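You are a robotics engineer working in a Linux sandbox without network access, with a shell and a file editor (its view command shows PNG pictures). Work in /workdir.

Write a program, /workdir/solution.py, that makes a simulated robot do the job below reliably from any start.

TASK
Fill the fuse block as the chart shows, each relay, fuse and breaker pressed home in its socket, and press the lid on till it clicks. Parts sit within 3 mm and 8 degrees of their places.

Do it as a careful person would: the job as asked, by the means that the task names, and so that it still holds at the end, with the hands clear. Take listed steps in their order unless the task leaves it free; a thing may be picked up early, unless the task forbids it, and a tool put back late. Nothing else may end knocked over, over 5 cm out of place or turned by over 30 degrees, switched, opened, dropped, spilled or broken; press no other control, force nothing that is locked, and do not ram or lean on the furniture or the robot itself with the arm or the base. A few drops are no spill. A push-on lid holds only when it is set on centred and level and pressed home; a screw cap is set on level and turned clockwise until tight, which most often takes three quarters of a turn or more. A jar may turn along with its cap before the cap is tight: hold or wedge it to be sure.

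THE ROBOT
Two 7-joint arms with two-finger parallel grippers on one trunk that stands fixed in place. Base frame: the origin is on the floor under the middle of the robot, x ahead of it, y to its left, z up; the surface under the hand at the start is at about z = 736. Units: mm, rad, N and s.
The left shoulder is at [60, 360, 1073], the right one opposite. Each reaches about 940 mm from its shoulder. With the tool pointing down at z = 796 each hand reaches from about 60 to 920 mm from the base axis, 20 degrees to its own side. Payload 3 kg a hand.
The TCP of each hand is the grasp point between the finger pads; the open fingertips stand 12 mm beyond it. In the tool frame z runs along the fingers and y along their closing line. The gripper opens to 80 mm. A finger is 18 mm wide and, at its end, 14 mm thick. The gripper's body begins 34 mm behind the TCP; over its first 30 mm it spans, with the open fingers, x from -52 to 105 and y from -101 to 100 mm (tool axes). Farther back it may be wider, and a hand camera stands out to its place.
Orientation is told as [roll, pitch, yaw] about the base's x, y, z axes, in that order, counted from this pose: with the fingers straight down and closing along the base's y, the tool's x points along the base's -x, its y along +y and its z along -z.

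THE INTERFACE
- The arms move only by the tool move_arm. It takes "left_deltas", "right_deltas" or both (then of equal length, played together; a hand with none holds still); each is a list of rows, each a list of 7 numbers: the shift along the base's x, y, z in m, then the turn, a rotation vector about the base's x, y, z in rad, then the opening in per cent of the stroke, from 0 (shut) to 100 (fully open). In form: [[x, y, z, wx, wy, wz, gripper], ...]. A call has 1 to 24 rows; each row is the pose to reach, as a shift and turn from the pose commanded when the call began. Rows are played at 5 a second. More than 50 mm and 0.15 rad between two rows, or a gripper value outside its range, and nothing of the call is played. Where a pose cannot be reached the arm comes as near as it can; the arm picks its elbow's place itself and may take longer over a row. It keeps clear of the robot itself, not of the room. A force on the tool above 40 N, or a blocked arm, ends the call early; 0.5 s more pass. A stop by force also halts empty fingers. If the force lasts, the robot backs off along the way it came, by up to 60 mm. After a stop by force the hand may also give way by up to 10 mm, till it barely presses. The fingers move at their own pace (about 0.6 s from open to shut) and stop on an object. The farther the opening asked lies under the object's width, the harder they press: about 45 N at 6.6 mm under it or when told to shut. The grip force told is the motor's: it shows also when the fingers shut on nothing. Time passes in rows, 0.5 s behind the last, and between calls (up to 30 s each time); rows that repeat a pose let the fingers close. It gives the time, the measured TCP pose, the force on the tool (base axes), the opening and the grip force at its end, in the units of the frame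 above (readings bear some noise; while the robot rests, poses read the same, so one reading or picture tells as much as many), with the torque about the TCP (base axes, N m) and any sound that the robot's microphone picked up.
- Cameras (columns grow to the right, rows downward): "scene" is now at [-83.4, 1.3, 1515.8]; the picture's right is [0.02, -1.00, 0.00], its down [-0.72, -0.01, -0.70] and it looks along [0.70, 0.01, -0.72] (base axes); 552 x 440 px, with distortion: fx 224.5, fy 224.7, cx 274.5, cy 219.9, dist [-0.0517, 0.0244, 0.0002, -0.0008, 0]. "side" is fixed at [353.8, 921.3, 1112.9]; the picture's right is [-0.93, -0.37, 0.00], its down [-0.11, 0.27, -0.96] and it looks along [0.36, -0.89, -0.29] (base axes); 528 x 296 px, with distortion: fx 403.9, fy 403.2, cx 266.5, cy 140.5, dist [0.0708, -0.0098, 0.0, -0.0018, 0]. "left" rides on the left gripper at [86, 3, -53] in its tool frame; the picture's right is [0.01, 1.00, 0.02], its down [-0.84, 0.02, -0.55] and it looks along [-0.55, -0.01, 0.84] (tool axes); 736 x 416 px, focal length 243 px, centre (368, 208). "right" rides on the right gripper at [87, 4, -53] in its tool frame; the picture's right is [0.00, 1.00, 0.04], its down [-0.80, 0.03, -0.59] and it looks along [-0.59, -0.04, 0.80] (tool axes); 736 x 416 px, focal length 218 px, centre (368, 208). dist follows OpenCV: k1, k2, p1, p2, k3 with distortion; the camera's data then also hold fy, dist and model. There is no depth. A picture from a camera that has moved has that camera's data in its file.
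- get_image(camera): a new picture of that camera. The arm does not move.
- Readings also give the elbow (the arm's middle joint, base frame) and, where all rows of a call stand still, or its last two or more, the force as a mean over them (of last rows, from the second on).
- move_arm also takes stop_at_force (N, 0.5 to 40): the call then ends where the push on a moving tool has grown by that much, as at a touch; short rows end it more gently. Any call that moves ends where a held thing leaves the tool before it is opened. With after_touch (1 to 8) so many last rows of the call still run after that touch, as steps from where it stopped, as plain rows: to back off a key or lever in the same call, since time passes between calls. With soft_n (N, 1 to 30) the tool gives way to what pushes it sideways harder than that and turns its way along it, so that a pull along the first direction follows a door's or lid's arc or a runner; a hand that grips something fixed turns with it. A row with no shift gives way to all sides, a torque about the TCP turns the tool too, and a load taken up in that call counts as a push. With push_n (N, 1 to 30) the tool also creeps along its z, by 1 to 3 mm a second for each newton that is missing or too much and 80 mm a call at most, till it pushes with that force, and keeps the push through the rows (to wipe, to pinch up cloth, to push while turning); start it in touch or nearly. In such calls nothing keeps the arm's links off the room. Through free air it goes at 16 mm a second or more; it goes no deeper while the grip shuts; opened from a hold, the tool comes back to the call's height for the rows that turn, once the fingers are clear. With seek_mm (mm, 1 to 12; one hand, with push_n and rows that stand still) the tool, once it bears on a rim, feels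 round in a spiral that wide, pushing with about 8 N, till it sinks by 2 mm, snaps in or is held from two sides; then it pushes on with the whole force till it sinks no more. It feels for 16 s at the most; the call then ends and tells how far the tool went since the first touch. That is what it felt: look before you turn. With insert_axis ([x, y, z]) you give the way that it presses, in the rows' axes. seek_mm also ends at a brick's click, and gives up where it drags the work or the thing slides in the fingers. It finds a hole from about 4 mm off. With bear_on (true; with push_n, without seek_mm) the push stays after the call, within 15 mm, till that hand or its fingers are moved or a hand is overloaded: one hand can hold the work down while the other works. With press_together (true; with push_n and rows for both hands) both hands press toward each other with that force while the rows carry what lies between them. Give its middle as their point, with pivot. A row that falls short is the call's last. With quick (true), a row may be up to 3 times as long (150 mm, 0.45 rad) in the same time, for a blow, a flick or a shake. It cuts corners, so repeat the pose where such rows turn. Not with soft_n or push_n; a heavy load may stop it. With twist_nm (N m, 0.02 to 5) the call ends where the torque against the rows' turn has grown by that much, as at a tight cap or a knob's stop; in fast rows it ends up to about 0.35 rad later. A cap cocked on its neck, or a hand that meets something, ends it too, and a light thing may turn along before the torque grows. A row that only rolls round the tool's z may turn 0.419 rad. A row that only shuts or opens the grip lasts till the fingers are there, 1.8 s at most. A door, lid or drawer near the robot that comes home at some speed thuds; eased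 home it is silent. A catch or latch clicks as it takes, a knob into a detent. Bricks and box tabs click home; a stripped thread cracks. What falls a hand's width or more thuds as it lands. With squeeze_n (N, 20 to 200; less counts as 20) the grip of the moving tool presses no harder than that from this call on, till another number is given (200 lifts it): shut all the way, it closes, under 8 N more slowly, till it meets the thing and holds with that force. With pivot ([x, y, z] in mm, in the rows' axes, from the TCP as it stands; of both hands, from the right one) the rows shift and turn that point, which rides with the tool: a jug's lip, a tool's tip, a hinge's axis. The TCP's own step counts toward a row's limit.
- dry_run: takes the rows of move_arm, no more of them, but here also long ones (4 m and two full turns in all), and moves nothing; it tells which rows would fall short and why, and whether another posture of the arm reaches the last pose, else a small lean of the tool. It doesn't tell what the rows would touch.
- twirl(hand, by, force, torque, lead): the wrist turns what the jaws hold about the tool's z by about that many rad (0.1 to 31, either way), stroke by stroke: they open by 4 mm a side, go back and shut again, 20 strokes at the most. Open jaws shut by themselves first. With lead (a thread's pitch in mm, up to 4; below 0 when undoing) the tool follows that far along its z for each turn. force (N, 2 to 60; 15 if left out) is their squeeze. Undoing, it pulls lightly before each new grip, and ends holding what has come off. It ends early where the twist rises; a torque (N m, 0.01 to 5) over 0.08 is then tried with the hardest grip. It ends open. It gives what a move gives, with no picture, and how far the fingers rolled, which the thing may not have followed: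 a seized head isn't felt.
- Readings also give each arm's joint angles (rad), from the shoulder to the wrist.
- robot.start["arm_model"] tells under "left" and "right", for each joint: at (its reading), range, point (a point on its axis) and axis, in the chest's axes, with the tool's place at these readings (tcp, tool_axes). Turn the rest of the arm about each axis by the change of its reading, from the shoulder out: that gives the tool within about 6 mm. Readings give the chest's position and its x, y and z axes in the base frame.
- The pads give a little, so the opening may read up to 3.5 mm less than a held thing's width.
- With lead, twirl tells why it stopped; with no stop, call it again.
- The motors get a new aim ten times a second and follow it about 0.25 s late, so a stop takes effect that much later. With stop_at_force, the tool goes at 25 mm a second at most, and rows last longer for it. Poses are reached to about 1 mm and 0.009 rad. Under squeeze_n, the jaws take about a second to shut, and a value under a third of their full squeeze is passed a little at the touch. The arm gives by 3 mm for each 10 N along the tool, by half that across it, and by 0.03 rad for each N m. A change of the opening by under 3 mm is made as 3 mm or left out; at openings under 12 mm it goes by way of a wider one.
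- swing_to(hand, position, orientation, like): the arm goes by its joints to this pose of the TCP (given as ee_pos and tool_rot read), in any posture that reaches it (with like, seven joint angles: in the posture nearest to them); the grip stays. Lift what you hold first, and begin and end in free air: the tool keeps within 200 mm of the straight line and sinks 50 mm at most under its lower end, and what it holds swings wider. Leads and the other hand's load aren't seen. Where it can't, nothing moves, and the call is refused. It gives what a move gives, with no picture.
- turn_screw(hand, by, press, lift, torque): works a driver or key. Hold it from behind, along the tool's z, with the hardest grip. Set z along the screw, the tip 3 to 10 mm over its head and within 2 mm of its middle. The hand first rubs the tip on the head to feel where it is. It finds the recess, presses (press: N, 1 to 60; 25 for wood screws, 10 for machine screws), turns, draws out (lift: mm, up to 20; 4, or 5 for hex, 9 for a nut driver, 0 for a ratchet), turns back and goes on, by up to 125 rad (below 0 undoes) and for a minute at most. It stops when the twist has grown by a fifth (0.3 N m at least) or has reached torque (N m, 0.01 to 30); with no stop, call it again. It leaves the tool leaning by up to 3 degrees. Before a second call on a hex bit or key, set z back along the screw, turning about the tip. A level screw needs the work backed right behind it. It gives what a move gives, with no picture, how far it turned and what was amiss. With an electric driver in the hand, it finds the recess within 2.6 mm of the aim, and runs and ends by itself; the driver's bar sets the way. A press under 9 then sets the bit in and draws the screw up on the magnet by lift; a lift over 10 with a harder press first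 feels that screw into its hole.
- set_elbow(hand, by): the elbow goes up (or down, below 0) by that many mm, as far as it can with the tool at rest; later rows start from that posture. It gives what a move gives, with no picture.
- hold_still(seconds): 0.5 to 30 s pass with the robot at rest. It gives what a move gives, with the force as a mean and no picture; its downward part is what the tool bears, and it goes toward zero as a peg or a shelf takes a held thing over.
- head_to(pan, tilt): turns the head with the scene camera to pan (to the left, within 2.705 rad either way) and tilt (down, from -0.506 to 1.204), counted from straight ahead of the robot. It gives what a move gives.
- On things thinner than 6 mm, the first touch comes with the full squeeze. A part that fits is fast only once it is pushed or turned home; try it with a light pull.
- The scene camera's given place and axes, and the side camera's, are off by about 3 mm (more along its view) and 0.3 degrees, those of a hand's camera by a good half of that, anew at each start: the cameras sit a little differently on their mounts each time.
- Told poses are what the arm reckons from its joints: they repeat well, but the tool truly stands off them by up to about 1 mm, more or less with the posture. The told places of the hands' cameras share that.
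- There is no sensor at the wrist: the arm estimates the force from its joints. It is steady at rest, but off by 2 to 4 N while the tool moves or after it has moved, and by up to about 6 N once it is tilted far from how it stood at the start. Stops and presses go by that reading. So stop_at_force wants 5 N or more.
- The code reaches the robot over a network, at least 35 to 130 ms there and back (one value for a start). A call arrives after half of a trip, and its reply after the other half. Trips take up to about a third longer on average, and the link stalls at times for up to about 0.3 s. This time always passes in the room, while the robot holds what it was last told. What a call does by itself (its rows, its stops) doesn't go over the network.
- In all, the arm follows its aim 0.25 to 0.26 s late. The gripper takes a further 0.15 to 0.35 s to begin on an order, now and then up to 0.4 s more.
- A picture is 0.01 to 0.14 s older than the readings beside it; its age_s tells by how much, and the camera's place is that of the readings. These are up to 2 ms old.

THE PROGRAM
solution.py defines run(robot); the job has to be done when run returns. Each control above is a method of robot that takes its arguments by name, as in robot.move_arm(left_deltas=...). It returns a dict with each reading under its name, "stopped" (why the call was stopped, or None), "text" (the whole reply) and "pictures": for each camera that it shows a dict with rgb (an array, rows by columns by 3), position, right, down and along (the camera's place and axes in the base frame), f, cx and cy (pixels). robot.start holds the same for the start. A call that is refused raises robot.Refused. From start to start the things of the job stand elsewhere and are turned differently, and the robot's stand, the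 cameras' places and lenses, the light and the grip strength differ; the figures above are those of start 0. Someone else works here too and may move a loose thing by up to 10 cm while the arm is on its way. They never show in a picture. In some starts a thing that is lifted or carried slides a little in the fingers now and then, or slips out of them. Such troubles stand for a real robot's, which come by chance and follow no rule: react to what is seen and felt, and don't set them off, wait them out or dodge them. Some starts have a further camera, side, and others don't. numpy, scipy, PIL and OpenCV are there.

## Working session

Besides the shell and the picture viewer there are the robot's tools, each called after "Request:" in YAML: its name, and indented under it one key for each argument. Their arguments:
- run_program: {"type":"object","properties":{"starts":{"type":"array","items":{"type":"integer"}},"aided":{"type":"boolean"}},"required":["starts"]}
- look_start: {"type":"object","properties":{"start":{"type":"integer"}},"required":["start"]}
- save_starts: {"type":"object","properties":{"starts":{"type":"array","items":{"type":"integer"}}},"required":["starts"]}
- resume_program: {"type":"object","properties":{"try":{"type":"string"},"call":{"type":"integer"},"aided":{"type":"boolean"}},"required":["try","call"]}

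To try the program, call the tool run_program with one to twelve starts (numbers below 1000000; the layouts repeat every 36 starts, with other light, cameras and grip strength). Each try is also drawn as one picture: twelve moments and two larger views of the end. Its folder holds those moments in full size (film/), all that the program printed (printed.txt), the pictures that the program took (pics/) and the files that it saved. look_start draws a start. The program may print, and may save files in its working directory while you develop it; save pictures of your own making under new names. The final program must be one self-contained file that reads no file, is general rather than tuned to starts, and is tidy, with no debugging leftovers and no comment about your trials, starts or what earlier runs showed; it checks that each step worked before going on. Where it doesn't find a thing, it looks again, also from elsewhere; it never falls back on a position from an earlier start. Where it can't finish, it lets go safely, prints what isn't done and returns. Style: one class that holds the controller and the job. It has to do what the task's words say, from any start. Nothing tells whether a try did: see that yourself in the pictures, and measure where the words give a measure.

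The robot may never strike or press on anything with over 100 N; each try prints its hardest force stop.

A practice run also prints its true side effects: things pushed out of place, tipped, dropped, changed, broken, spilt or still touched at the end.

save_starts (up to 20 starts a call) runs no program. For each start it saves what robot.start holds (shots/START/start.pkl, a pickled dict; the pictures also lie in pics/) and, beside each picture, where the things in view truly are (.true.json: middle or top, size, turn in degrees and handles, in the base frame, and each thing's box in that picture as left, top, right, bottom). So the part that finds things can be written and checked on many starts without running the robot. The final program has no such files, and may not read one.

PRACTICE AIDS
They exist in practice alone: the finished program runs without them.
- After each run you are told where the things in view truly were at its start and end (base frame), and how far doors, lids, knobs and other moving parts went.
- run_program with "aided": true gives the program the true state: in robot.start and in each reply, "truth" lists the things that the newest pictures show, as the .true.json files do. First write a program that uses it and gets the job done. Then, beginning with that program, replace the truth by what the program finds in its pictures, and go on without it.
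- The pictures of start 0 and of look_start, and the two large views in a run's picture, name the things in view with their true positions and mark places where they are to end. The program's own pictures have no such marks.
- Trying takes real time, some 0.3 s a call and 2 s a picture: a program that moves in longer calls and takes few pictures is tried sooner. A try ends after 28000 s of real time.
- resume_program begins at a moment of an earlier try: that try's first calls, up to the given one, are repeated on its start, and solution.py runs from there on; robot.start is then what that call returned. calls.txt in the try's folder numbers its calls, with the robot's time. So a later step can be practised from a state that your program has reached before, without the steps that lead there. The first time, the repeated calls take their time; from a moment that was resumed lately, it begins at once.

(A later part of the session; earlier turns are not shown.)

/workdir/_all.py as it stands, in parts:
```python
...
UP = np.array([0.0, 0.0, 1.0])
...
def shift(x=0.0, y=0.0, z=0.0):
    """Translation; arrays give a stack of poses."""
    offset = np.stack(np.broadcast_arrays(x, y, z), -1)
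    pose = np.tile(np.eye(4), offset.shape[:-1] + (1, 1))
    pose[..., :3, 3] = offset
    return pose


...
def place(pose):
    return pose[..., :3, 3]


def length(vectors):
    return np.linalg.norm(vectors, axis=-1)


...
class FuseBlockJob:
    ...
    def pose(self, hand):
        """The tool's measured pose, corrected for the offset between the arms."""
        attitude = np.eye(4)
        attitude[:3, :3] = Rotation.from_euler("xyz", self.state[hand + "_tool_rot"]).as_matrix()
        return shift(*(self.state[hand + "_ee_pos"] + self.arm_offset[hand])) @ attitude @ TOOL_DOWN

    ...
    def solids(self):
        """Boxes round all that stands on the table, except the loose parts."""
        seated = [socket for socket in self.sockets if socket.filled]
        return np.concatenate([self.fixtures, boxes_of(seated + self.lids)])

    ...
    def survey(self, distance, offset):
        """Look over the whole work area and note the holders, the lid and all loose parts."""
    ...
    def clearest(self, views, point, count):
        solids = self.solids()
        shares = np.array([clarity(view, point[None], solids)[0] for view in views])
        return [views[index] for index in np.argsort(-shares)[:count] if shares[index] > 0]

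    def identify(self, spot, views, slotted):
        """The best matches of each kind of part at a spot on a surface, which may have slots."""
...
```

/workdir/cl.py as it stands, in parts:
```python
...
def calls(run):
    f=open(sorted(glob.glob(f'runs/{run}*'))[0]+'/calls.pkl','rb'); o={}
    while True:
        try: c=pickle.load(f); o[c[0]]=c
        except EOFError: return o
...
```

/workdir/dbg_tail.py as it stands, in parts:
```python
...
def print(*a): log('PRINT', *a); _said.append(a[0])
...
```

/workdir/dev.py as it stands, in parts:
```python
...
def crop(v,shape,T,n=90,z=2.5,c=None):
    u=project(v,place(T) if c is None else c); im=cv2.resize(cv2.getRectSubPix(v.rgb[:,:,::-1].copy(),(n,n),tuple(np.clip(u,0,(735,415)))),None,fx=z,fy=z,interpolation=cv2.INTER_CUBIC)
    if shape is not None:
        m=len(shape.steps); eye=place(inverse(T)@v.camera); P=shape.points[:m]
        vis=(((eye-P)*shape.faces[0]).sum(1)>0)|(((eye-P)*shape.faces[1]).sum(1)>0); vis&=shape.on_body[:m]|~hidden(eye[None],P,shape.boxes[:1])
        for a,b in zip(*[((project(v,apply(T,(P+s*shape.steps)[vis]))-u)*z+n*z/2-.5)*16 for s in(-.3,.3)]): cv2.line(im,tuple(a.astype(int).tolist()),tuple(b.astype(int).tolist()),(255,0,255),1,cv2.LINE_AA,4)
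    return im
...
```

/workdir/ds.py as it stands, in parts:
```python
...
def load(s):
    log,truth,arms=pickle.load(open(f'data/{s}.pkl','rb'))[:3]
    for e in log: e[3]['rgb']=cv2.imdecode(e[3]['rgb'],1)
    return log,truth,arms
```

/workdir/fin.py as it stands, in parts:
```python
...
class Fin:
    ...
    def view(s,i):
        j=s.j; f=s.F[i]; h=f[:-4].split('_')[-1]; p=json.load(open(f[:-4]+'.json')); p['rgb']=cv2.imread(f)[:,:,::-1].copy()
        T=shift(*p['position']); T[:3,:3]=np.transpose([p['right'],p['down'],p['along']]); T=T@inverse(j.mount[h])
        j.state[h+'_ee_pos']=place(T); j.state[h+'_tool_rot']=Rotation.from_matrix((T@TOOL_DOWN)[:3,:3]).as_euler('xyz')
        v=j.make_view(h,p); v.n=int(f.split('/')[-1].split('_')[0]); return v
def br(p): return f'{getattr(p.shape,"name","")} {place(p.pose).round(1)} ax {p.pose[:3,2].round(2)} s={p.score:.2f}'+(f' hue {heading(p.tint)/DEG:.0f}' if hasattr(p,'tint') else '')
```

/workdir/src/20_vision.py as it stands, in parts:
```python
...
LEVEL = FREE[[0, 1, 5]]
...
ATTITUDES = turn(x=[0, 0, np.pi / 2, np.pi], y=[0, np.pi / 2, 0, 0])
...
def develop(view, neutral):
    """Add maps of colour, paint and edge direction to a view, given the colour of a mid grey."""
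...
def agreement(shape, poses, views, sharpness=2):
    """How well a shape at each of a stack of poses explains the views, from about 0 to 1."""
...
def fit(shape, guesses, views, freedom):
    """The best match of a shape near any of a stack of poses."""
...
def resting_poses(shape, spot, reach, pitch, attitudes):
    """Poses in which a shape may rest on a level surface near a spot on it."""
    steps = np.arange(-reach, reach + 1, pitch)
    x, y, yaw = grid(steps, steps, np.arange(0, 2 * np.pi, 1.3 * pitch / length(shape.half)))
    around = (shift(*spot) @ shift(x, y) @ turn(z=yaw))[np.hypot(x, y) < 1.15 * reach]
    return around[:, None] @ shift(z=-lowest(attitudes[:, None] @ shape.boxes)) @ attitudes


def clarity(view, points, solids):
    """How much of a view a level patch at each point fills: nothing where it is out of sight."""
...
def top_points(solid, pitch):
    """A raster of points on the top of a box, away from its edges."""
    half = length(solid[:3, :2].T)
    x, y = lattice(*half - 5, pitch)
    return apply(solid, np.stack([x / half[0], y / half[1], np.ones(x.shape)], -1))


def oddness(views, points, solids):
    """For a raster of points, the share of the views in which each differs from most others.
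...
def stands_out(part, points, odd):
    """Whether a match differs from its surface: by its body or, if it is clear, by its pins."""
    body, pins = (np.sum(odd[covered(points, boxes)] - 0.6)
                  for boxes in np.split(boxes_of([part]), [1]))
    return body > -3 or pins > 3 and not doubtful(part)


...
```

Request:
run_program:
  starts: [2784,2822,2859,2896,2933,2971,3008]

```text
start 2784: the program ran to its end; ended at 1397 s after 706 calls; force stops 0; side effects: none; picture: runs/051_start2784/film.png
truly, at the start (base frame, mm): large relay middle [439.0, 116.0, 754.0], turned -47.0 degrees; large relay middle [732.0, 211.0, 754.0], turned -65.0 degrees; large relay middle [395.0, 278.0, 754.0], turned -62.0 degrees; small relay middle [428.0, 218.0, 748.0], turned -5.0 degrees; small relay middle [545.0, 152.0, 748.0], turned -83.0 degrees; small relay middle [469.0, -94.0, 748.0], turned 117.0 degrees; small relay middle [652.0, 265.0, 748.0], turned 20.0 degrees; red fuse middle [775.0, -344.0, 744.0], turned -53.0 degrees; green fuse middle [465.0, -9.0, 744.0], turned -7.0 degrees; blue fuse middle [648.0, -284.0, 744.0], turned -165.0 degrees; circuit breaker middle [624.0, 199.0, 746.0], turned -163.0 degrees; yellow fuse middle [412.0, -77.0, 744.0], turned -154.0 degrees; orange fuse middle [417.0, 11.0, 744.0], turned -56.0 degrees; green fuse middle [377.0, -278.0, 744.0], turned 117.0 degrees; circuit breaker middle [719.0, 52.0, 746.0], turned 164.0 degrees; fuse block lid middle [743.0, -200.0, 767.0], turned 105.0 degrees
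truly, at the end (base frame, mm): large relay middle [597.0, 94.0, 787.0], turned 94.0 degrees; large relay middle [638.0, 97.0, 786.0], turned -86.0 degrees; large relay middle [557.0, 91.0, 787.0], turned -86.0 degrees; small relay middle [586.0, 49.0, 787.0], turned 94.0 degrees; small relay middle [557.0, 47.0, 787.0], turned 94.0 degrees; small relay middle [615.0, 50.0, 788.0], turned 94.0 degrees; small relay middle [644.0, 53.0, 787.0], turned 94.0 degrees; green fuse middle [618.0, 0.0, 784.0], turned 94.0 degrees; blue fuse middle [589.0, -2.0, 784.0], turned 94.0 degrees; circuit breaker middle [561.0, -3.0, 787.0], turned 94.0 degrees; yellow fuse middle [650.0, -42.0, 784.0], turned 94.0 degrees; orange fuse middle [621.0, -44.0, 784.0], turned 94.0 degrees; green fuse middle [592.0, -46.0, 784.0], turned 94.0 degrees; circuit breaker middle [564.0, -48.0, 787.0], turned 94.0 degrees; fuse block lid middle [602.0, 25.0, 798.0], turned 94.0 degrees
Setback: the fingertips did not get onto the small relay.
The block is filled and its lid is on.

start 2822: the program ran to its end; ended at 1764 s after 927 calls; force stops 0; side effects: none; picture: runs/051_start2822/film.png
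truly, at the start (base frame, mm): large relay middle [816.0, 365.0, 748.0], turned 161.0 degrees; large relay middle [811.0, 299.0, 748.0], turned -176.0 degrees; large relay middle [638.0, 185.0, 749.0], turned 104.0 degrees; small relay middle [457.0, 168.0, 742.0], turned -80.0 degrees; small relay middle [523.0, 270.0, 742.0], turned 107.0 degrees; small relay middle [730.0, 476.0, 742.0], turned 17.0 degrees; small relay middle [512.0, 190.0, 742.0], turned 80.0 degrees; red fuse middle [803.0, -92.0, 738.0], turned -158.0 degrees; green fuse middle [409.0, -5.0, 738.0], turned 115.0 degrees; blue fuse middle [653.0, -382.0, 738.0], turned -130.0 degrees; circuit breaker middle [735.0, -70.0, 739.0], turned 52.0 degrees; yellow fuse middle [478.0, 68.0, 738.0], turned 38.0 degrees; orange fuse middle [543.0, -373.0, 738.0], turned 47.0 degrees; green fuse middle [767.0, 35.0, 738.0], turned 141.0 degrees; circuit breaker middle [514.0, -200.0, 739.0], turned -129.0 degrees; fuse block lid middle [832.0, -312.0, 762.0], turned -10.0 degrees
truly, at the end (base frame, mm): large relay middle [645.0, 124.0, 783.0], turned 90.0 degrees; large relay middle [688.0, 123.0, 783.0], turned -90.0 degrees; large relay middle [601.0, 124.0, 783.0], turned -90.0 degrees; small relay middle [629.0, 76.0, 784.0], turned 90.0 degrees; small relay middle [598.0, 76.0, 783.0], turned 90.0 degrees; small relay middle [660.0, 76.0, 784.0], turned 90.0 degrees; small relay middle [691.0, 76.0, 783.0], turned 90.0 degrees; red fuse middle [691.0, 22.0, 780.0], turned 90.0 degrees; green fuse middle [629.0, -25.0, 780.0], turned 90.0 degrees; blue fuse middle [629.0, 22.0, 781.0], turned 90.0 degrees; circuit breaker middle [598.0, 23.0, 783.0], turned 90.0 degrees; yellow fuse middle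 [690.0, -25.0, 781.0], turned 90.0 degrees; orange fuse middle [660.0, -25.0, 781.0], turned 90.0 degrees; green fuse middle [660.0, 22.0, 780.0], turned 90.0 degrees; circuit breaker middle [598.0, -25.0, 783.0], turned 90.0 degrees; fuse block lid middle [644.0, 50.0, 795.0], turned 90.0 degrees
Setback: the fuse slipped out of the left hand.
Setback: the small relay slipped out of the left hand.
Setback: the breaker slipped out of the left hand.
Setback: the fuse slipped out of the right hand.
Setback: the large relay slipped out of the left hand.
Setback: the fuse slipped out of the right hand.
Setback: the fuse slipped out of the left hand.
The block is filled and its lid is on.

start 2859: the program ran to its end; ended at 2497 s after 1147 calls; force stops 0; side effects: pdc large on the floor; picture: runs/051_start2859/film.png
truly, at the start (base frame, mm): large relay middle [382.0, -75.0, 753.0], turned -153.0 degrees; large relay middle [490.0, -39.0, 753.0], turned -108.0 degrees; large relay middle [753.0, -86.0, 753.0], turned -128.0 degrees; small relay middle [675.0, 287.0, 747.0], turned -173.0 degrees; small relay middle [797.0, 84.0, 747.0], turned -25.0 degrees; small relay middle [548.0, 262.0, 747.0], turned 115.0 degrees; small relay middle [477.0, 189.0, 747.0], turned 22.0 degrees; red fuse middle [458.0, -269.0, 743.0], turned -140.0 degrees; green fuse middle [506.0, -497.0, 743.0], turned 53.0 degrees; blue fuse middle [801.0, -179.0, 743.0], turned -157.0 degrees; circuit breaker middle [462.0, -112.0, 745.0], turned -94.0 degrees; yellow fuse middle [518.0, -207.0, 743.0], turned -151.0 degrees; orange fuse middle [807.0, -104.0, 743.0], turned 170.0 degrees; green fuse middle [745.0, -154.0, 743.0], turned -120.0 degrees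; circuit breaker middle [441.0, -175.0, 745.0], turned 3.0 degrees; fuse block lid middle [735.0, -382.0, 767.0], turned -100.0 degrees
truly, at the end (base frame, mm): large relay middle [624.0, -61.0, 788.0], turned 91.0 degrees; large relay middle [1107.0, 2.0, 13.0], turned -54.0 degrees; large relay middle [668.0, -60.0, 788.0], turned 92.0 degrees; small relay middle [580.0, -109.0, 788.0], turned 92.0 degrees; small relay middle [671.0, -107.0, 788.0], turned 92.0 degrees; small relay middle [610.0, -108.0, 788.0], turned 92.0 degrees; small relay middle [641.0, -108.0, 788.0], turned 92.0 degrees; red fuse middle [672.0, -160.0, 785.0], turned 91.0 degrees; green fuse middle [642.0, -161.0, 785.0], turned 91.0 degrees; blue fuse middle [612.0, -161.0, 786.0], turned 91.0 degrees; circuit breaker middle [581.0, -162.0, 788.0], turned 91.0 degrees; yellow fuse middle [673.0, -207.0, 785.0], turned -89.0 degrees; orange fuse middle [643.0, -207.0, 785.0], turned 91.0 degrees; green fuse middle [613.0, -208.0, 785.0], turned 91.0 degrees; circuit breaker middle [583.0, -209.0, 788.0], turned 92.0 degrees; fuse block lid middle [411.0, -325.0, 767.0], turned -90.0 degrees
Setback: the right hand did not get hold of the fuse.
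Setback: the large relay slipped out of the right hand.
Setback: the fuse slipped out of the right hand.
Setback: the fuse slipped out of the right hand.
Giving up: not every part could be found and fitted.
Not in place: large relay, lid

start 2896: the program ran to its end; ended at 1777 s after 942 calls; force stops 0; side effects: none; picture: runs/051_start2896/film.png
truly, at the start (base frame, mm): large relay middle [426.0, 346.0, 759.0], turned 22.0 degrees; large relay middle [721.0, 349.0, 759.0], turned -163.0 degrees; large relay middle [807.0, 171.0, 759.0], turned 109.0 degrees; small relay middle [386.0, 401.0, 753.0], turned 1.0 degrees; small relay middle [552.0, 513.0, 753.0], turned -69.0 degrees; small relay middle [549.0, 63.0, 753.0], turned -127.0 degrees; small relay middle [578.0, -4.0, 753.0], turned -50.0 degrees; red fuse middle [488.0, 58.0, 749.0], turned -139.0 degrees; green fuse middle [668.0, 240.0, 750.0], turned -79.0 degrees; blue fuse middle [848.0, -33.0, 749.0], turned -3.0 degrees; circuit breaker middle [527.0, 167.0, 750.0], turned -140.0 degrees; yellow fuse middle [862.0, 43.0, 749.0], turned -28.0 degrees; orange fuse middle [781.0, -295.0, 749.0], turned 21.0 degrees; green fuse middle [590.0, -187.0, 749.0], turned -108.0 degrees; circuit breaker middle [826.0, 105.0, 750.0], turned 4.0 degrees; fuse block lid middle [916.0, -184.0, 774.0], turned 8.0 degrees
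truly, at the end (base frame, mm): large relay middle [651.0, 177.0, 797.0], turned -79.0 degrees; large relay middle [697.0, 186.0, 797.0], turned -79.0 degrees; large relay middle [605.0, 168.0, 797.0], turned 101.0 degrees; small relay middle [644.0, 124.0, 798.0], turned 101.0 degrees; small relay middle [612.0, 118.0, 798.0], turned 101.0 degrees; small relay middle [677.0, 130.0, 798.0], turned 101.0 degrees; small relay middle [709.0, 136.0, 798.0], turned 100.0 degrees; red fuse middle [720.0, 79.0, 794.0], turned 101.0 degrees; green fuse middle [664.0, 17.0, 794.0], turned 101.0 degrees; blue fuse middle [655.0, 68.0, 794.0], turned 101.0 degrees; circuit breaker middle [623.0, 62.0, 797.0], turned 101.0 degrees; yellow fuse middle [729.0, 29.0, 795.0], turned 101.0 degrees; orange fuse middle [697.0, 23.0, 794.0], turned 101.0 degrees; green fuse middle [687.0, 73.0, 795.0], turned 101.0 degrees; circuit breaker middle [632.0, 11.0, 797.0], turned 101.0 degrees; fuse block lid middle [666.0, 100.0, 810.0], turned 101.0 degrees
Setback: the large relay slipped out of the left hand.
Setback: the large relay slipped out of the left hand.
Setback: the large relay slipped out of the left hand.
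Setback: the lid slipped out of the right hand.
The block is filled and its lid is on.

start 2933: the program ran to its end; ended at 1922 s after 975 calls; force stops 0; side effects: none; picture: runs/051_start2933/film.png
truly, at the start (base frame, mm): large relay middle [755.0, 211.0, 761.0], turned 76.0 degrees; large relay middle [530.0, 74.0, 761.0], turned -57.0 degrees; large relay middle [791.0, 54.0, 761.0], turned 177.0 degrees; small relay middle [504.0, 316.0, 755.0], turned -104.0 degrees; small relay middle [822.0, 114.0, 755.0], turned 22.0 degrees; small relay middle [535.0, 182.0, 755.0], turned 48.0 degrees; small relay middle [837.0, -25.0, 755.0], turned -165.0 degrees; red fuse middle [545.0, 9.0, 751.0], turned 1.0 degrees; green fuse middle [785.0, -23.0, 751.0], turned 73.0 degrees; blue fuse middle [591.0, -146.0, 751.0], turned -47.0 degrees; circuit breaker middle [614.0, -191.0, 753.0], turned 98.0 degrees; yellow fuse middle [818.0, -93.0, 751.0], turned 21.0 degrees; orange fuse middle [587.0, -59.0, 751.0], turned 171.0 degrees; green fuse middle [540.0, -288.0, 751.0], turned 163.0 degrees; circuit breaker middle [745.0, -145.0, 753.0], turned 58.0 degrees; fuse block lid middle [847.0, -337.0, 774.0], turned -159.0 degrees
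truly, at the end (base frame, mm): large relay middle [679.0, 130.0, 794.0], turned 97.0 degrees; large relay middle [638.0, 125.0, 794.0], turned 97.0 degrees; large relay middle [720.0, 135.0, 793.0], turned -83.0 degrees; small relay middle [642.0, 81.0, 794.0], turned 97.0 degrees; small relay middle [699.0, 88.0, 795.0], turned 97.0 degrees; small relay middle [670.0, 84.0, 794.0], turned 97.0 degrees; small relay middle [728.0, 91.0, 795.0], turned 97.0 degrees; red fuse middle [733.0, 41.0, 791.0], turned 97.0 degrees; green fuse middle [705.0, 37.0, 791.0], turned 97.0 degrees; blue fuse middle [676.0, 34.0, 792.0], turned 97.0 degrees; circuit breaker middle [609.0, -157.0, 766.0], turned 50.0 degrees; yellow fuse middle [738.0, -3.0, 791.0], turned 97.0 degrees; orange fuse middle [710.0, -7.0, 791.0], turned 97.0 degrees; green fuse middle [681.0, -10.0, 791.0], turned 97.0 degrees; circuit breaker middle [647.0, 31.0, 794.0], turned 97.0 degrees; fuse block lid middle [510.0, -326.0, 774.0], turned -90.0 degrees
Setback: the fuse slipped out of the right hand.
Setback: the breaker slipped out of the right hand.
Giving up: not every part could be found and fitted.
Not in place: breaker, lid

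start 2971: the program ran to its end; ended at 1412 s after 758 calls; force stops 0; side effects: none; picture: runs/051_start2971/film.png
truly, at the start (base frame, mm): large relay middle [342.0, 298.0, 754.0], turned 121.0 degrees; large relay middle [699.0, 338.0, 754.0], turned -157.0 degrees; large relay middle [514.0, 141.0, 754.0], turned 100.0 degrees; small relay middle [491.0, 41.0, 748.0], turned 55.0 degrees; small relay middle [581.0, 149.0, 748.0], turned -140.0 degrees; small relay middle [711.0, 188.0, 748.0], turned 129.0 degrees; small relay middle [470.0, 201.0, 748.0], turned -174.0 degrees; red fuse middle [765.0, 16.0, 745.0], turned 136.0 degrees; green fuse middle [763.0, 96.0, 745.0], turned 122.0 degrees; blue fuse middle [887.0, -253.0, 745.0], turned -174.0 degrees; circuit breaker middle [446.0, -250.0, 746.0], turned -178.0 degrees; yellow fuse middle [832.0, -145.0, 745.0], turned -70.0 degrees; orange fuse middle [461.0, -95.0, 745.0], turned -104.0 degrees; green fuse middle [433.0, 55.0, 745.0], turned 162.0 degrees; circuit breaker middle [510.0, -116.0, 746.0], turned -22.0 degrees; fuse block lid middle [684.0, -343.0, 767.0], turned -90.0 degrees
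truly, at the end (base frame, mm): large relay middle [582.0, 94.0, 787.0], turned 89.0 degrees; large relay middle [623.0, 94.0, 786.0], turned -91.0 degrees; large relay middle [664.0, 93.0, 787.0], turned -91.0 degrees; small relay middle [608.0, 50.0, 787.0], turned 89.0 degrees; small relay middle [665.0, 48.0, 788.0], turned 89.0 degrees; small relay middle [637.0, 49.0, 788.0], turned 89.0 degrees; small relay middle [580.0, 50.0, 787.0], turned 89.0 degrees; red fuse middle [664.0, -1.0, 784.0], turned 89.0 degrees; green fuse middle [636.0, -1.0, 784.0], turned 89.0 degrees; blue fuse middle [607.0, -1.0, 784.0], turned 89.0 degrees; circuit breaker middle [578.0, 0.0, 787.0], turned 89.0 degrees; yellow fuse middle [664.0, -46.0, 784.0], turned 89.0 degrees; orange fuse middle [635.0, -45.0, 784.0], turned 89.0 degrees; green fuse middle [606.0, -45.0, 784.0], turned 89.0 degrees; circuit breaker middle [578.0, -44.0, 787.0], turned 89.0 degrees; fuse block lid middle [622.0, 25.0, 798.0], turned -91.0 degrees
Setback: the right hand did not get hold of the breaker.
The block is filled and its lid is on.

start 3008: the program ran to its end; ended at 1367 s after 729 calls; force stops 0; side effects: none; picture: runs/051_start3008/film.png
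truly, at the start (base frame, mm): large relay middle [487.0, -74.0, 757.0], turned 144.0 degrees; large relay middle [788.0, -35.0, 757.0], turned 139.0 degrees; large relay middle [729.0, 78.0, 757.0], turned -77.0 degrees; small relay middle [457.0, 169.0, 750.0], turned 104.0 degrees; small relay middle [792.0, 102.0, 750.0], turned 161.0 degrees; small relay middle [574.0, 328.0, 750.0], turned 75.0 degrees; small relay middle [467.0, 17.0, 750.0], turned 65.0 degrees; red fuse middle [462.0, -147.0, 747.0], turned 131.0 degrees; green fuse middle [730.0, -243.0, 747.0], turned 153.0 degrees; blue fuse middle [643.0, -383.0, 747.0], turned -64.0 degrees; circuit breaker middle [665.0, -311.0, 748.0], turned -31.0 degrees; yellow fuse middle [455.0, -282.0, 747.0], turned 29.0 degrees; orange fuse middle [382.0, -261.0, 747.0], turned -29.0 degrees; green fuse middle [481.0, -206.0, 747.0], turned -61.0 degrees; circuit breaker middle [548.0, -194.0, 748.0], turned -102.0 degrees; fuse block lid middle [787.0, -419.0, 771.0], turned 0.0 degrees
truly, at the end (base frame, mm): large relay middle [639.0, -13.0, 792.0], turned -98.0 degrees; large relay middle [683.0, -19.0, 792.0], turned -98.0 degrees; large relay middle [596.0, -6.0, 793.0], turned 82.0 degrees; small relay middle [617.0, -58.0, 792.0], turned 82.0 degrees; small relay middle [679.0, -67.0, 792.0], turned 82.0 degrees; small relay middle [586.0, -53.0, 794.0], turned 82.0 degrees; small relay middle [648.0, -62.0, 793.0], turned 82.0 degrees; red fuse middle [671.0, -120.0, 790.0], turned 82.0 degrees; green fuse middle [640.0, -116.0, 789.0], turned 82.0 degrees; blue fuse middle [610.0, -111.0, 789.0], turned 82.0 degrees; circuit breaker middle [579.0, -107.0, 792.0], turned 82.0 degrees; yellow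 fuse middle [664.0, -167.0, 790.0], turned 82.0 degrees; orange fuse middle [633.0, -163.0, 790.0], turned 82.0 degrees; green fuse middle [603.0, -159.0, 789.0], turned 82.0 degrees; circuit breaker middle [572.0, -154.0, 792.0], turned 82.0 degrees; fuse block lid middle [629.0, -86.0, 804.0], turned 82.0 degrees
The block is filled and its lid is on.
```

```bash
cd /workdir && cat endchk.py
```

```text
import sys,numpy as np
from scipy.optimize import linear_sum_assignment as L
S=[("L",x,74) for x in (44,0,-44)]+[("S",x,26) for x in (46.5,15.5,-15.5,-46.5)]+[(k,x,y) for y,ks in ((-28,"rgbB"),(-76,"yogB")) for k,x in zip(ks,(46.5,15.5,-15.5,-46.5))]
K="LLLSSSSrgbByogB"; H=dict(L=12.4,S=12.4,B=13.15)
n=np.array([complex(x,y) for _,x,y in S])
for line in sys.stdin:
    v=line.split(); P=np.array(v[1:],float).reshape(-1,3); ks=K if len(P)==16 else K[:3]+K[4:]
    lid=P[-1]; P=P[:-1]; p=P[:,0]+1j*P[:,1]; c=complex(*lid[:2])
    a=(p[:3].mean()-c)/74j
    r,q=L([[abs(p[i]-c-a*n[j])+1e4*(ks[i]!=S[j][0]) for j in range(15)] for i in range(len(p))])
    a,c2=np.linalg.lstsq(np.c_[n[q],np.ones(len(q))],p,rcond=None)[0]
    z=P[:,2]-abs(a)*np.array([H.get(k,10.75) for k in ks])
    print(v[0],len(p),'parts; worst xy %.1f; z off median %.1f..%.1f; lid xy %.1f, lid over relays %.1f'%(abs(p-a*n[q]-c2).max(),*(np.array([z.min(),z.max()])-np.median(z)),abs(c-c2),lid[2]-P[:3,2].mean()))
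```

```bash
cd /workdir && head -c 900 runs/051_start2859/calls.txt; echo; sed -n '100,104p' runs/051_start2859/calls.txt | cut -c1-400; wc -l runs/051_start2859/calls.txt; ls runs/051_start2933/pics | grep png | sort -n | tail -75 | tr '\n' ' '
```

```text
1 4.4 s swing_to
2 6.5 s swing_to
3 10.4 s swing_to
4 10.4 s get_image
5 11.5 s hold_still
6 11.6 s get_image
7 13.5 s swing_to
8 13.6 s get_image
9 14.7 s hold_still
10 14.8 s get_image
11 19.3 s swing_to
12 19.4 s get_image
13 20.4 s hold_still
14 20.5 s get_image
15 22.9 s swing_to
16 22.9 s get_image
17 24.0 s hold_still
18 24.1 s get_image
19 25.9 s swing_to
20 25.9 s get_image
21 27.0 s hold_still
22 27.1 s get_image
23 30.0 s swing_to
24 33.6 s swing_to
25 33.6 s get_image
26 34.7 s hold_still
27 34.8 s get_image
28 36.4 s swing_to
29 36.5 s get_image
30 37.6 s hold_still
31 37.7 s get_image
32 42.0 s swing_to
33 42.1 s get_image
34 43.2 s hold_still
35 43.3 s get_image
36 45.4 s swing_to
37 45.5 s get_image
38 46.6 s hold_still
39 46.6 s get_image
40 49.0 s swing_to
41 49.1 s get_image
42 50.2 s hold_still
43 50.2 s get_image
44 69.5 s swing_to
45 69.6 s get_image
46 73.3 s swing
100 236.6 s swing_to
101 238.1 s move_arm
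102 240.1 s move_arm
103 241.8 s move_arm
104 243.0 s move_arm
1147 runs/051_start2859/calls.txt
859_left.png 861_left.png 863_left.png 865_left.png 867_left.png 869_left.png 871_left.png 873_left.png 877_right.png 879_right.png 881_right.png 883_right.png 885_right.png 887_right.png 889_right.png 892_left.png 894_left.png 896_left.png 898_left.png 900_left.png 902_left.png 904_left.png 906_left.png 908_left.png 911_left.png 914_right.png 916_right.png 933_left.png 935_left.png 937_left.png 939_left.png 941_left.png 944_right.png 946_right.png 948_right.png 950_right.png 952_right.png 955_right.png 957_right.png 960_left.png 962_left.png 964_left.png 966_left.png 968_left.png 970_left.png 972_left.png 974_left.png 976_left.png 978_left.png 981_right.png 983_right.png 986_left.png 988_left.png 990_left.png 992_left.png 994_left.png 997_right.png 999_right.png 1001_right.png 1003_right.png 1005_right.png 1008_right.png 1010_right.png 1012_right.png 1014_right.png 1017_left.png 1019_left.png 1021_left.png 1023_left.png 1025_left.png 1027_left.png 1029_left.png 1031_left.png 1033_left.png 1035_left.png 
```

Request:
save_starts:
  starts: [2859,2933]

```text
shots/2859: start.pkl, pics/000_scene.true.json, pics/000_right.true.json, pics/000_left.true.json, pics/000_side.true.json
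shots/2933: start.pkl, pics/000_scene.true.json, pics/000_right.true.json, pics/000_left.true.json, pics/000_side.true.json
```

View /workdir/runs/051_start2933/film.png

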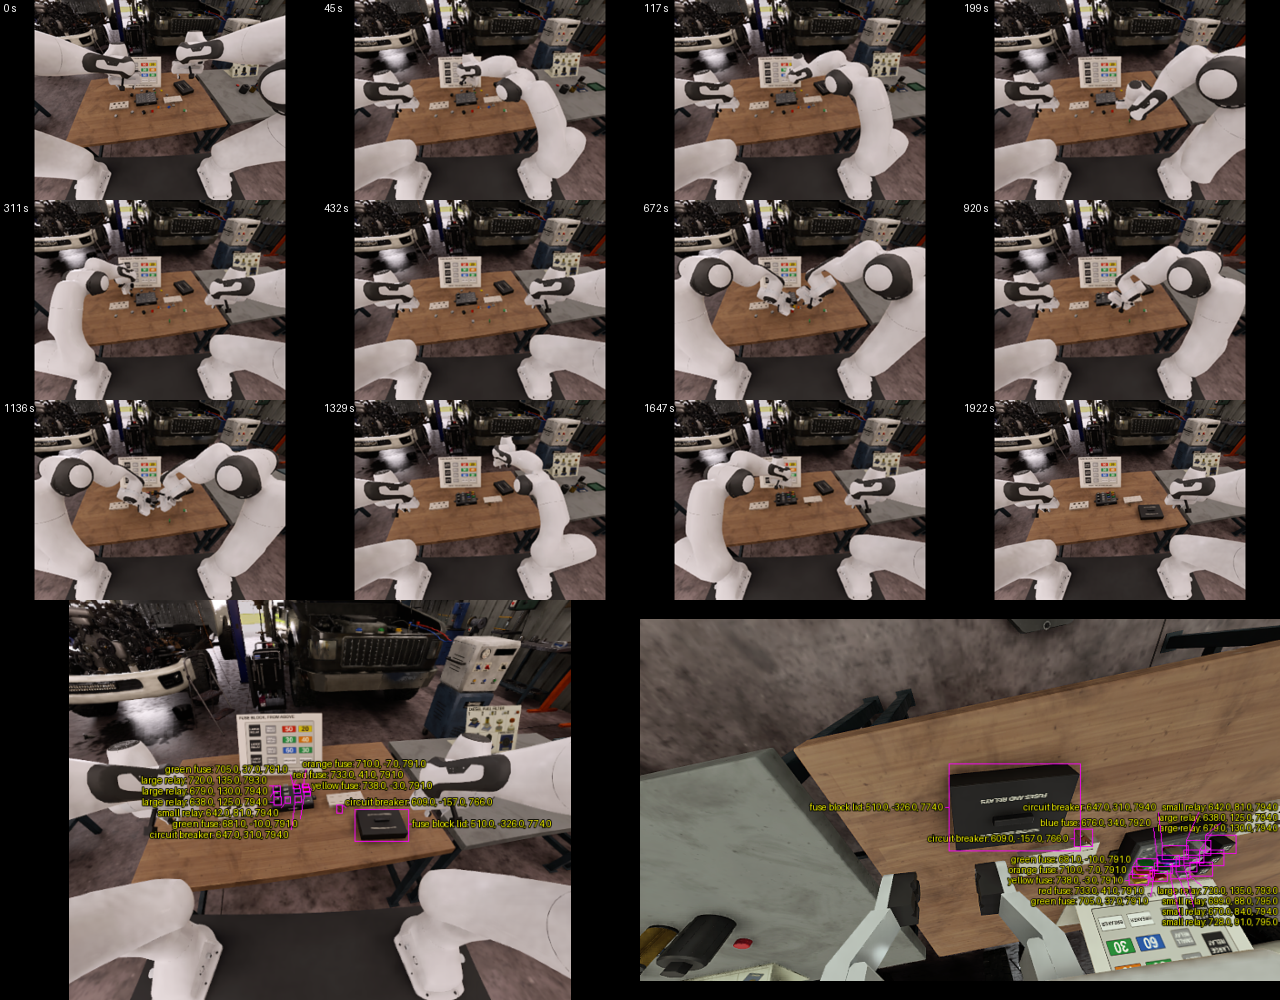

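```bash
cd /workdir && cat > t60.py <<'EOF'
from fin import *
f=Fin('051_start2933'); j=f.j
j.survey(250,0)
P=np.array([609,-157,766.]); V=[]
for i in range(f.i,len(f.F)):
    v=f.view(i)
    if v.n>780: V.append(v)
for k in('park','go','picture','look'): delattr(j,k)
j.robot=None;j.first_views=[];j.state={k:v for k,v in j.state.items() if k!='pictures'}
for v in V:
    for k in('colour','paints','edges'): delattr(v,k)
pickle.dump((j,V),open('/tmp/j2933.pkl','wb'))
print(place(j.ground),j.scale,place(j.fixtures[-1]))
C=j.clearest(V,P,8); print([(v.n,clarity(v,P[None],j.solids())[0].round(2)) for v in C])
ims=[crop(v,None,shift(*P),n=100,z=2.4) for v in C]
cv2.imwrite('v/y.png',np.vstack([np.hstack(ims[:4]),np.hstack(ims[4:8])]))
print([v.n for v in V])
EOF
python t60.py
```

```text
[687.59  61.88 748.33] 0.9307417539867707 [ 678.36 -195.26  756.71]
[(819, np.float64(1.37)), (1003, np.float64(1.2)), (813, np.float64(1.15)), (825, np.float64(0.82)), (889, np.float64(0.82)), (957, np.float64(0.82)), (1014, np.float64(0.82)), (883, np.float64(0.81))]
[781, 783, 785, 787, 789, 791, 793, 795, 798, 800, 802, 804, 806, 808, 810, 813, 815, 817, 819, 821, 823, 825, 829, 831, 833, 835, 837, 839, 841, 843, 845, 847, 849, 851, 853, 855, 857, 859, 861, 863, 865, 867, 869, 871, 873, 877, 879, 881, 883, 885, 887, 889, 892, 894, 896, 898, 900, 902, 904, 906, 908, 911, 914, 916, 933, 935, 937, 939, 941, 944, 946, 948, 950, 952, 955, 957, 960, 962, 964, 966, 968, 970, 972, 974, 976, 978, 981, 983, 986, 988, 990, 992, 994, 997, 999, 1001, 1003, 1005, 1008, 1010, 1012, 1014, 1017, 1019, 1021, 1023, 1025, 1027, 1029, 1031, 1033, 1035]
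```

View /workdir/v/y.png

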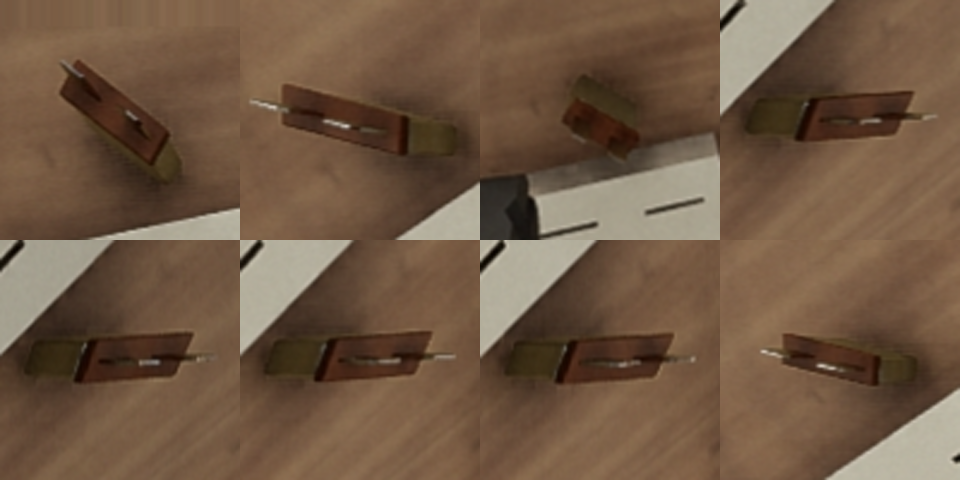

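```bash
cd /workdir && cat > t61.py <<'EOF'
from fin import *
j,V=pickle.load(open('/tmp/j2933.pkl','rb')); N={v.n:v for v in V}
def views(a,b):
    W=[v for v in V if a<=v.n<=b]
    for v in W:
        if not hasattr(v,'edges'): develop(v,j.neutral[v.hand])
    return W
P=np.array([609,-157,766.])
for s in j.sockets: s.filled=True
j.sockets[-1].filled=False; B=j.sockets[-1].shape
if __name__=='__main__':
  print([(v.n,v.hand[0],place(v.camera).round().astype(int).tolist()) for v in V if v.n<832])
  pts=top_points(j.surfaces[0],3)+3*UP; solids=j.solids()
  for a,b in((791,810),(829,851),(861,883),(933,952),(986,1005)):
    W=views(a,b); odd=oddness(W,pts,solids); un=ndimage.gaussian_filter(odd,1.3)*(length((pts-P)[...,:2])<30)
    spot=pts.reshape(-1,3)[(un+0.01*ndimage.uniform_filter(odd,9)).argmax()]; C=j.clearest(W,spot,3)
    print(a,b,'odd',un.max().round(2),spot,[v.n for v in C])
    print('   ',[br(p) for p in j.identify(spot-3*UP,C,False)])
    bare=Record(**{**vars(B),'paint':None})
    m=fit(bare,resting_poses(bare,spot-3*UP,12,4,ATTITUDES),C,LEVEL); print('   edges only',br(m),'with paint',agreement(B,m.pose[None],C),stands_out(m,pts,odd))
EOF
python t61.py
```

```text
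[(781, 'l', [652, 59, 962]), (783, 'l', [652, 136, 941]), (785, 'l', [643, 124, 962]), (787, 'l', [605, 190, 941]), (789, 'l', [730, 3, 962]), (791, 'l', [728, 81, 941]), (793, 'l', [721, 68, 962]), (795, 'l', [722, 145, 941]), (798, 'l', [714, 133, 962]), (800, 'l', [635, 129, 941]), (802, 'l', [457, 203, 956]), (804, 'l', [475, 476, 956]), (806, 'l', [701, 512, 949]), (808, 'l', [635, 230, 956]), (810, 'l', [807, 249, 955]), (813, 'r', [501, -132, 952]), (815, 'r', [584, -395, 952]), (817, 'r', [764, -361, 927]), (819, 'r', [681, -115, 952]), (821, 'r', [844, -92, 953]), (823, 'r', [658, -7, 958]), (825, 'r', [724, -45, 939]), (829, 'l', [652, 59, 962]), (831, 'l', [651, 137, 941])]
791 810 odd 0.8 [ 613.9  -152.57  751.33] [800]
    ['large relay [ 621.7 -148.8  761.2] ax [-0.99 -0.15  0.  ] s=-0.08', 'fuse [ 612.7 -151.8  761.8] ax [0.64 0.77 0.  ] s=0.09']
   edges only breaker [ 609.4 -151.1  753.2] ax [-1.    0.06  0.  ] s=0.28 with paint [-0.11] False
829 851 odd 0.81 [ 614.26 -155.55  751.33] [847]
    ['fuse [ 614.1 -152.6  751.8] ax [-0.53  0.85  0.05] s=0.08']
   edges only breaker [ 611.5 -139.6  772.4] ax [0. 0. 1.] s=0.30 with paint [-0.1] False
861 883 odd 0.95 [ 611.29 -155.91  751.33] [883, 879, 877]
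    ['fuse [ 609.2 -155.   758.3] ax [ 0.  0. -1.] s=0.20', 'fuse [ 609.8 -155.8  763.5] ax [-0.11  0.1  -0.99] s=0.09']
   edges only breaker [ 609.5 -156.2  760.6] ax [ 0.  0. -1.] s=0.39 with paint [0.01] True
933 952 odd 0.94 [ 611.29 -155.91  751.33] [950, 944, 946]
    ['fuse [ 608.6 -155.5  758.3] ax [ 0.  0. -1.] s=0.23', 'fuse [ 607.9 -155.5  762.5] ax [-0.05 -0.07 -1.  ] s=0.19']
   edges only breaker [ 609.2 -156.3  760.6] ax [ 0.  0. -1.] s=0.40 with paint [0.02] True
986 1005 odd 0.9 [ 608.67 -159.25  751.33] [1003, 999]
    ['large relay [ 620.  -153.6  761.2] ax [-1.   -0.08  0.  ] s=-0.13', 'small relay [ 612.6 -149.4  769. ] ax [0. 0. 1.] s=-0.15', 'fuse [ 609.3 -156.   758.3] ax [-0. -0. -1.] s=0.15', 'breaker [ 609.7 -157.4  760.6] ax [ 0.  0. -1.] s=-0.00', 'fuse [ 609.1 -156.5  763.1] ax [ 0.03  0.15 -0.99] s=0.16']
   edges only breaker [ 609.7 -157.4  760.6] ax [-0. -0. -1.] s=0.35 with paint [-0.] True
```

```bash
cd /workdir && python - <<'EOF'
import json,glob,numpy as np
d='runs/051_start2859'
F=sorted([f for f in glob.glob(d+'/pics/*.json') if '/000_' not in f],key=lambda f:int(f.split('/')[-1].split('_')[0]))
C=[l.split() for l in open(d+'/calls.txt')]
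k=0; seq=''; out=[]
for c in C:
    if c[3]=='get_image':
        p=json.load(open(F[k])); 
        if len(seq)>5 and int(c[0])<860: print(seq); print(c[0],c[1],F[k].split('/')[-1],np.round(p['position']),end=' ')
        k+=1; seq=''
    else: seq+=c[3][0]
EOF
echo; cat sab_tail.py sb.sh
```

```text
smmmmms
97 230.4 117_right.json [758. -81. 908.] smmmmmmmsmmmmmss
116 265.8 139_left.json [385.  50. 909.] smmmmmmmsmsmmmmmsmsmmmmmmmmmmmms
151 330.1 178_right.json [ 800. -174.  898.] smmmmms
161 350.5 189_right.json [810. -98. 897.] smmmmms
171 371.2 200_right.json [ 516. -204.  898.] smmmmmmms
185 390.6 215_right.json [491. -35. 908.] smmmmms
195 409.7 226_right.json [ 455. -114.  904.] smmmmmmmsmsmmmmmsmsmmmmmmmss
226 469.1 259_right.json [ 502. -135.  898.] smmmmms
236 490.7 270_right.json [ 452. -266.  898.] smmmmmmmsmmmmmss
255 525.1 290_left.json [360.  50. 899.] smmmmmmmsmsmmmmmsmsmmmmmmmss
286 584.7 323_left.json [795.  82. 901.] smmmmmmmsmsmmmmmsmsmmmmmmmmmmmms
321 645.9 360_right.json [387. -75. 908.] smmmmmmmsmsmmmmmsmsmmmmmmmmmmmms
356 712.4 397_left.json [479. 184. 901.] smmmmmmmsmsmmmmmsmsmmmmmmmmmmmms
391 775.7 434_right.json [ 512. -502.  898.] smmmmmmmsmsmmmmmsmsmmmmmmms
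421 836.5 465_left.json [552. 265. 901.] smmmmmmmsmsmmmmmsmsmmmmmmmmmmmss
456 902.2 501_left.json [673. 293. 901.] smmmmmmmsmsmmmmmsmsmmmmmmmmmmms
490 970.4 537_right.json [ 736. -383. 1025.] smmmmms
504 997.3 551_right.json [763. -46. 897.] smmmmmmmsmmmmmss
523 1032.3 571_left.json [385. 200. 898.] smmmmmmmsmsmmmmmsmsmmmmmmms
553 1089.6 602_right.json [ 735. -383. 1025.] smmmmmmmsmmmmmss
576 1128.6 626_left.json [386. 150. 898.] smmmmmmmsmsmmmmmsmsmmmmmmmmmms
609 1189.4 660_right.json [ 735. -383. 1025.] ssmmmmmmmsmsmmmmmsmsmmmmmmms
652 1262.3 704_right.json [470. -28. 922.] smmmmmmmsmmmss
669 1290.1 721_left.json [376.  24. 914.] smmmmmmmsmmmmmss
701 1337.6 754_left.json [385.  -0. 898.] smmmmmmmsmsmmmmmsmsmms
726 1382.9 780_right.json [ 534. -111.  914.] ssmmmmmmmsmsmmmmmsmsmmmmmmmmmmms
761 1449.7 816_right.json [ 477. -136.  912.] smmmmmmms
773 1465.3 828_right.json [ 472. -128.  929.] smmmmms
783 1486.2 838_right.json [ 451. -118.  898.] ssmmmmmmmsmsmmmmmsmsmmmmmmms
814 1544.2 870_right.json [582. -72. 951.] 
_enter = FuseBlockJob.enter
_rng = np.random.default_rng(); _count = [0]
def _drop(j, hand, socket, goal):
    filled = [s for s in j.sockets if s.filled]
    if len(filled) >= 8 and socket.shape.name not in ("lid", "breaker") and _count[0] < 2 and _rng.random() < 0.5:
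        _count[0] += 1
        to = place(filled[_rng.integers(len(filled))].pose) - place(socket.pose) + _rng.uniform(-22, 22, 3)
        j.move(hand, shift(*to[:2]) @ j.pose(hand))
        log('DROP', socket.shape.name, place(j.pose(hand)))
        j.move(hand, opening=j.opening(hand) + 8); j.move(hand, opening=0); j.check_grip(hand)
    return _enter(j, hand, socket, goal)
FuseBlockJob.enter = _drop
SURVEYS = SURVEYS[:4]; MOST_STEPS = 80
date; for d in runs/$1*; do echo -n "== ${d#runs/} "; grep PRINT $d/log.txt | sed 's/PRINT //; s/Setback: //' | sort | uniq -c | tr -s ' ' | tr '\n' ';'; echo; done
```

```bash
cd /workdir && sed -n '652,668p' runs/051_start2859/calls.txt | tr '\n' ';'; cat > solution.py <<'EOF'
def run(robot):
    r=robot.start
    print(r['text'][:900])
    def show(r):
        T=r.get('truth'); T=T['things'] if isinstance(T,dict) and 'things' in T else T
        print(r['t'] if 't' in r else '', r.get('heard'), str([(t['centre'],t.get('tilt')) for t in (T or []) if isinstance(t,dict) and 'large' in t['name']])[:300])
    show(r)
    for i in range(12):
        show(robot.get_image(camera='scene' if i%3 else 'right'))
    show(robot.hold_still(seconds=2))
EOF
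```

```text
652 1262.3 s get_image;653 1264.6 s swing_to;654 1264.7 s get_image;655 1267.3 s swing_to;656 1268.7 s move_arm;657 1270.7 s move_arm;658 1272.6 s move_arm;659 1273.6 s move_arm;660 1275.2 s move_arm;661 1276.7 s move_arm;662 1278.3 s move_arm;663 1280.1 s swing_to;664 1282.9 s move_arm;665 1283.9 s move_arm;666 1284.8 s move_arm;667 1287.7 s swing_to;668 1290.0 s swing_to;
```

Request:
resume_program:
  try: "051_start2859"
  call: 663
  aided: true

```text
start 2859: the program ran to its end; ended at 1284 s after 13 calls; force stops 0; side effects: pdc large is still touched; picture: runs/053_start2859/film.png
truly, at the start (base frame, mm): large relay middle [382.0, -75.0, 753.0], turned -153.0 degrees; large relay middle [490.0, -39.0, 753.0], turned -108.0 degrees; large relay middle [753.0, -86.0, 753.0], turned -128.0 degrees; small relay middle [675.0, 287.0, 747.0], turned -173.0 degrees; small relay middle [797.0, 84.0, 747.0], turned -25.0 degrees; small relay middle [548.0, 262.0, 747.0], turned 115.0 degrees; small relay middle [477.0, 189.0, 747.0], turned 22.0 degrees; red fuse middle [458.0, -269.0, 743.0], turned -140.0 degrees; green fuse middle [506.0, -497.0, 743.0], turned 53.0 degrees; blue fuse middle [801.0, -179.0, 743.0], turned -157.0 degrees; circuit breaker middle [462.0, -112.0, 745.0], turned -94.0 degrees; yellow fuse middle [518.0, -207.0, 743.0], turned -151.0 degrees; orange fuse middle [807.0, -104.0, 743.0], turned 170.0 degrees; green fuse middle [745.0, -154.0, 743.0], turned -120.0 degrees; circuit breaker middle [441.0, -175.0, 745.0], turned 3.0 degrees; fuse block lid middle [735.0, -382.0, 767.0], turned -100.0 degrees
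truly, at the end (base frame, mm): large relay middle [624.0, -61.0, 788.0], turned 91.0 degrees; large relay middle [444.0, -10.0, 848.0], turned -75.0 degrees; large relay middle [668.0, -60.0, 788.0], turned 92.0 degrees; small relay middle [580.0, -109.0, 788.0], turned 92.0 degrees; small relay middle [671.0, -107.0, 788.0], turned 92.0 degrees; small relay middle [610.0, -108.0, 788.0], turned 92.0 degrees; small relay middle [641.0, -108.0, 788.0], turned 92.0 degrees; red fuse middle [672.0, -160.0, 785.0], turned 91.0 degrees; green fuse middle [642.0, -161.0, 785.0], turned 91.0 degrees; blue fuse middle [612.0, -161.0, 786.0], turned 91.0 degrees; circuit breaker middle [581.0, -162.0, 788.0], turned 91.0 degrees; yellow fuse middle [480.0, -141.0, 743.0], turned -153.0 degrees; orange fuse middle [643.0, -207.0, 785.0], turned 91.0 degrees; green fuse middle [763.0, -137.0, 743.0], turned -120.0 degrees; circuit breaker middle [583.0, -209.0, 788.0], turned 92.0 degrees; fuse block lid middle [735.0, -382.0, 767.0], turned -100.0 degrees
t: 1280.1
left_ee_pos: [379.9, 430.3, 979.9]
left_tool_rot: [0.002, 0.004, -0.002]
left_wrist_force: [0.8, -0.1, 1.1]
left_wrist_torque: [0.13, 0.11, 0.05]
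left_opening: 42.4
left_grip_force: 0.1
left_joint angles: [-0.213, -0.565, -0.002, 2.873, -0.005, 0.838, -0.213]
left_elbow: [-36.9, 339.1, 1384.1]
right_ee_pos: [441.7, -0.0, 855.5]
right_tool_rot: [0.003, 0.0, 1.829]
right_wrist_force: [0.2, 0.0, -0.8]
right_wrist_torque: [0.19, 0.12, 0.08]
right_opening: 27.3
right_grip_force: 32.9
right_joint angles: [0.723, 0.295, 0.031, 2.313, -0.016, 0.538, -1.061]
right_elbow: [186.3, -245.0, 1350.9]
chest position: [0.0, -0.0, 1072.9]
chest axes: [[1.0, 0.0, 0.0], [0.0, 1.0, 0.0], [0.0, 0.0, 1.0]]
head pan, tilt: [-0.176, 0.826]
1280.1 None [([624.0, -61.0, 788.0], 0), ([444.0, -10.0, 848.0], 60), ([668.0, -60.0, 788.0], 1)]
 None [([624.0, -61.0, 788.0], 0), ([444.0, -10.0, 848.0], 60), ([668.0, -60.0, 788.0], 1)]
 None [([624.0, -61.0, 788.0], 0), ([444.0, -10.0, 848.0], 60), ([668.0, -60.0, 788.0], 1)]
 None [([624.0, -61.0, 788.0], 0), ([444.0, -10.0, 848.0], 60), ([668.0, -60.0, 788.0], 1)]
 None [([624.0, -61.0, 788.0], 0), ([444.0, -10.0, 848.0], 60), ([668.0, -60.0, 788.0], 1)]
 None [([624.0, -61.0, 788.0], 0), ([444.0, -10.0, 848.0], 60), ([668.0, -60.0, 788.0], 1)]
 None [([624.0, -61.0, 788.0], 0), ([444.0, -10.0, 848.0], 60), ([668.0, -60.0, 788.0], 1)]
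 None [([624.0, -61.0, 788.0], 0), ([444.0, -10.0, 848.0], 60), ([668.0, -60.0, 788.0], 1)]
 None [([624.0, -61.0, 788.0], 0), ([444.0, -10.0, 848.0], 60), ([668.0, -60.0, 788.0], 1)]
 None [([624.0, -61.0, 788.0], 0), ([444.0, -10.0, 848.0], 60), ([668.0, -60.0, 788.0], 1)]
 None [([624.0, -61.0, 788.0], 0), ([444.0, -10.0, 848.0], 60), ([668.0, -60.0, 788.0], 1)]
 None [([624.0, -61.0, 788.0], 0), ([444.0, -10.0, 848.0], 60), ([668.0, -60.0, 788.0], 1)]
 None [([624.0, -61.0, 788.0], 0), ([444.0, -10.0, 848.0], 60), ([668.0, -60.0, 788.0], 1)]
1283.7 None [([624.0, -61.0, 788.0], 0), ([444.0, -10.0, 848.0], 60), ([668.0, -60.0, 788.0], 1)]
```

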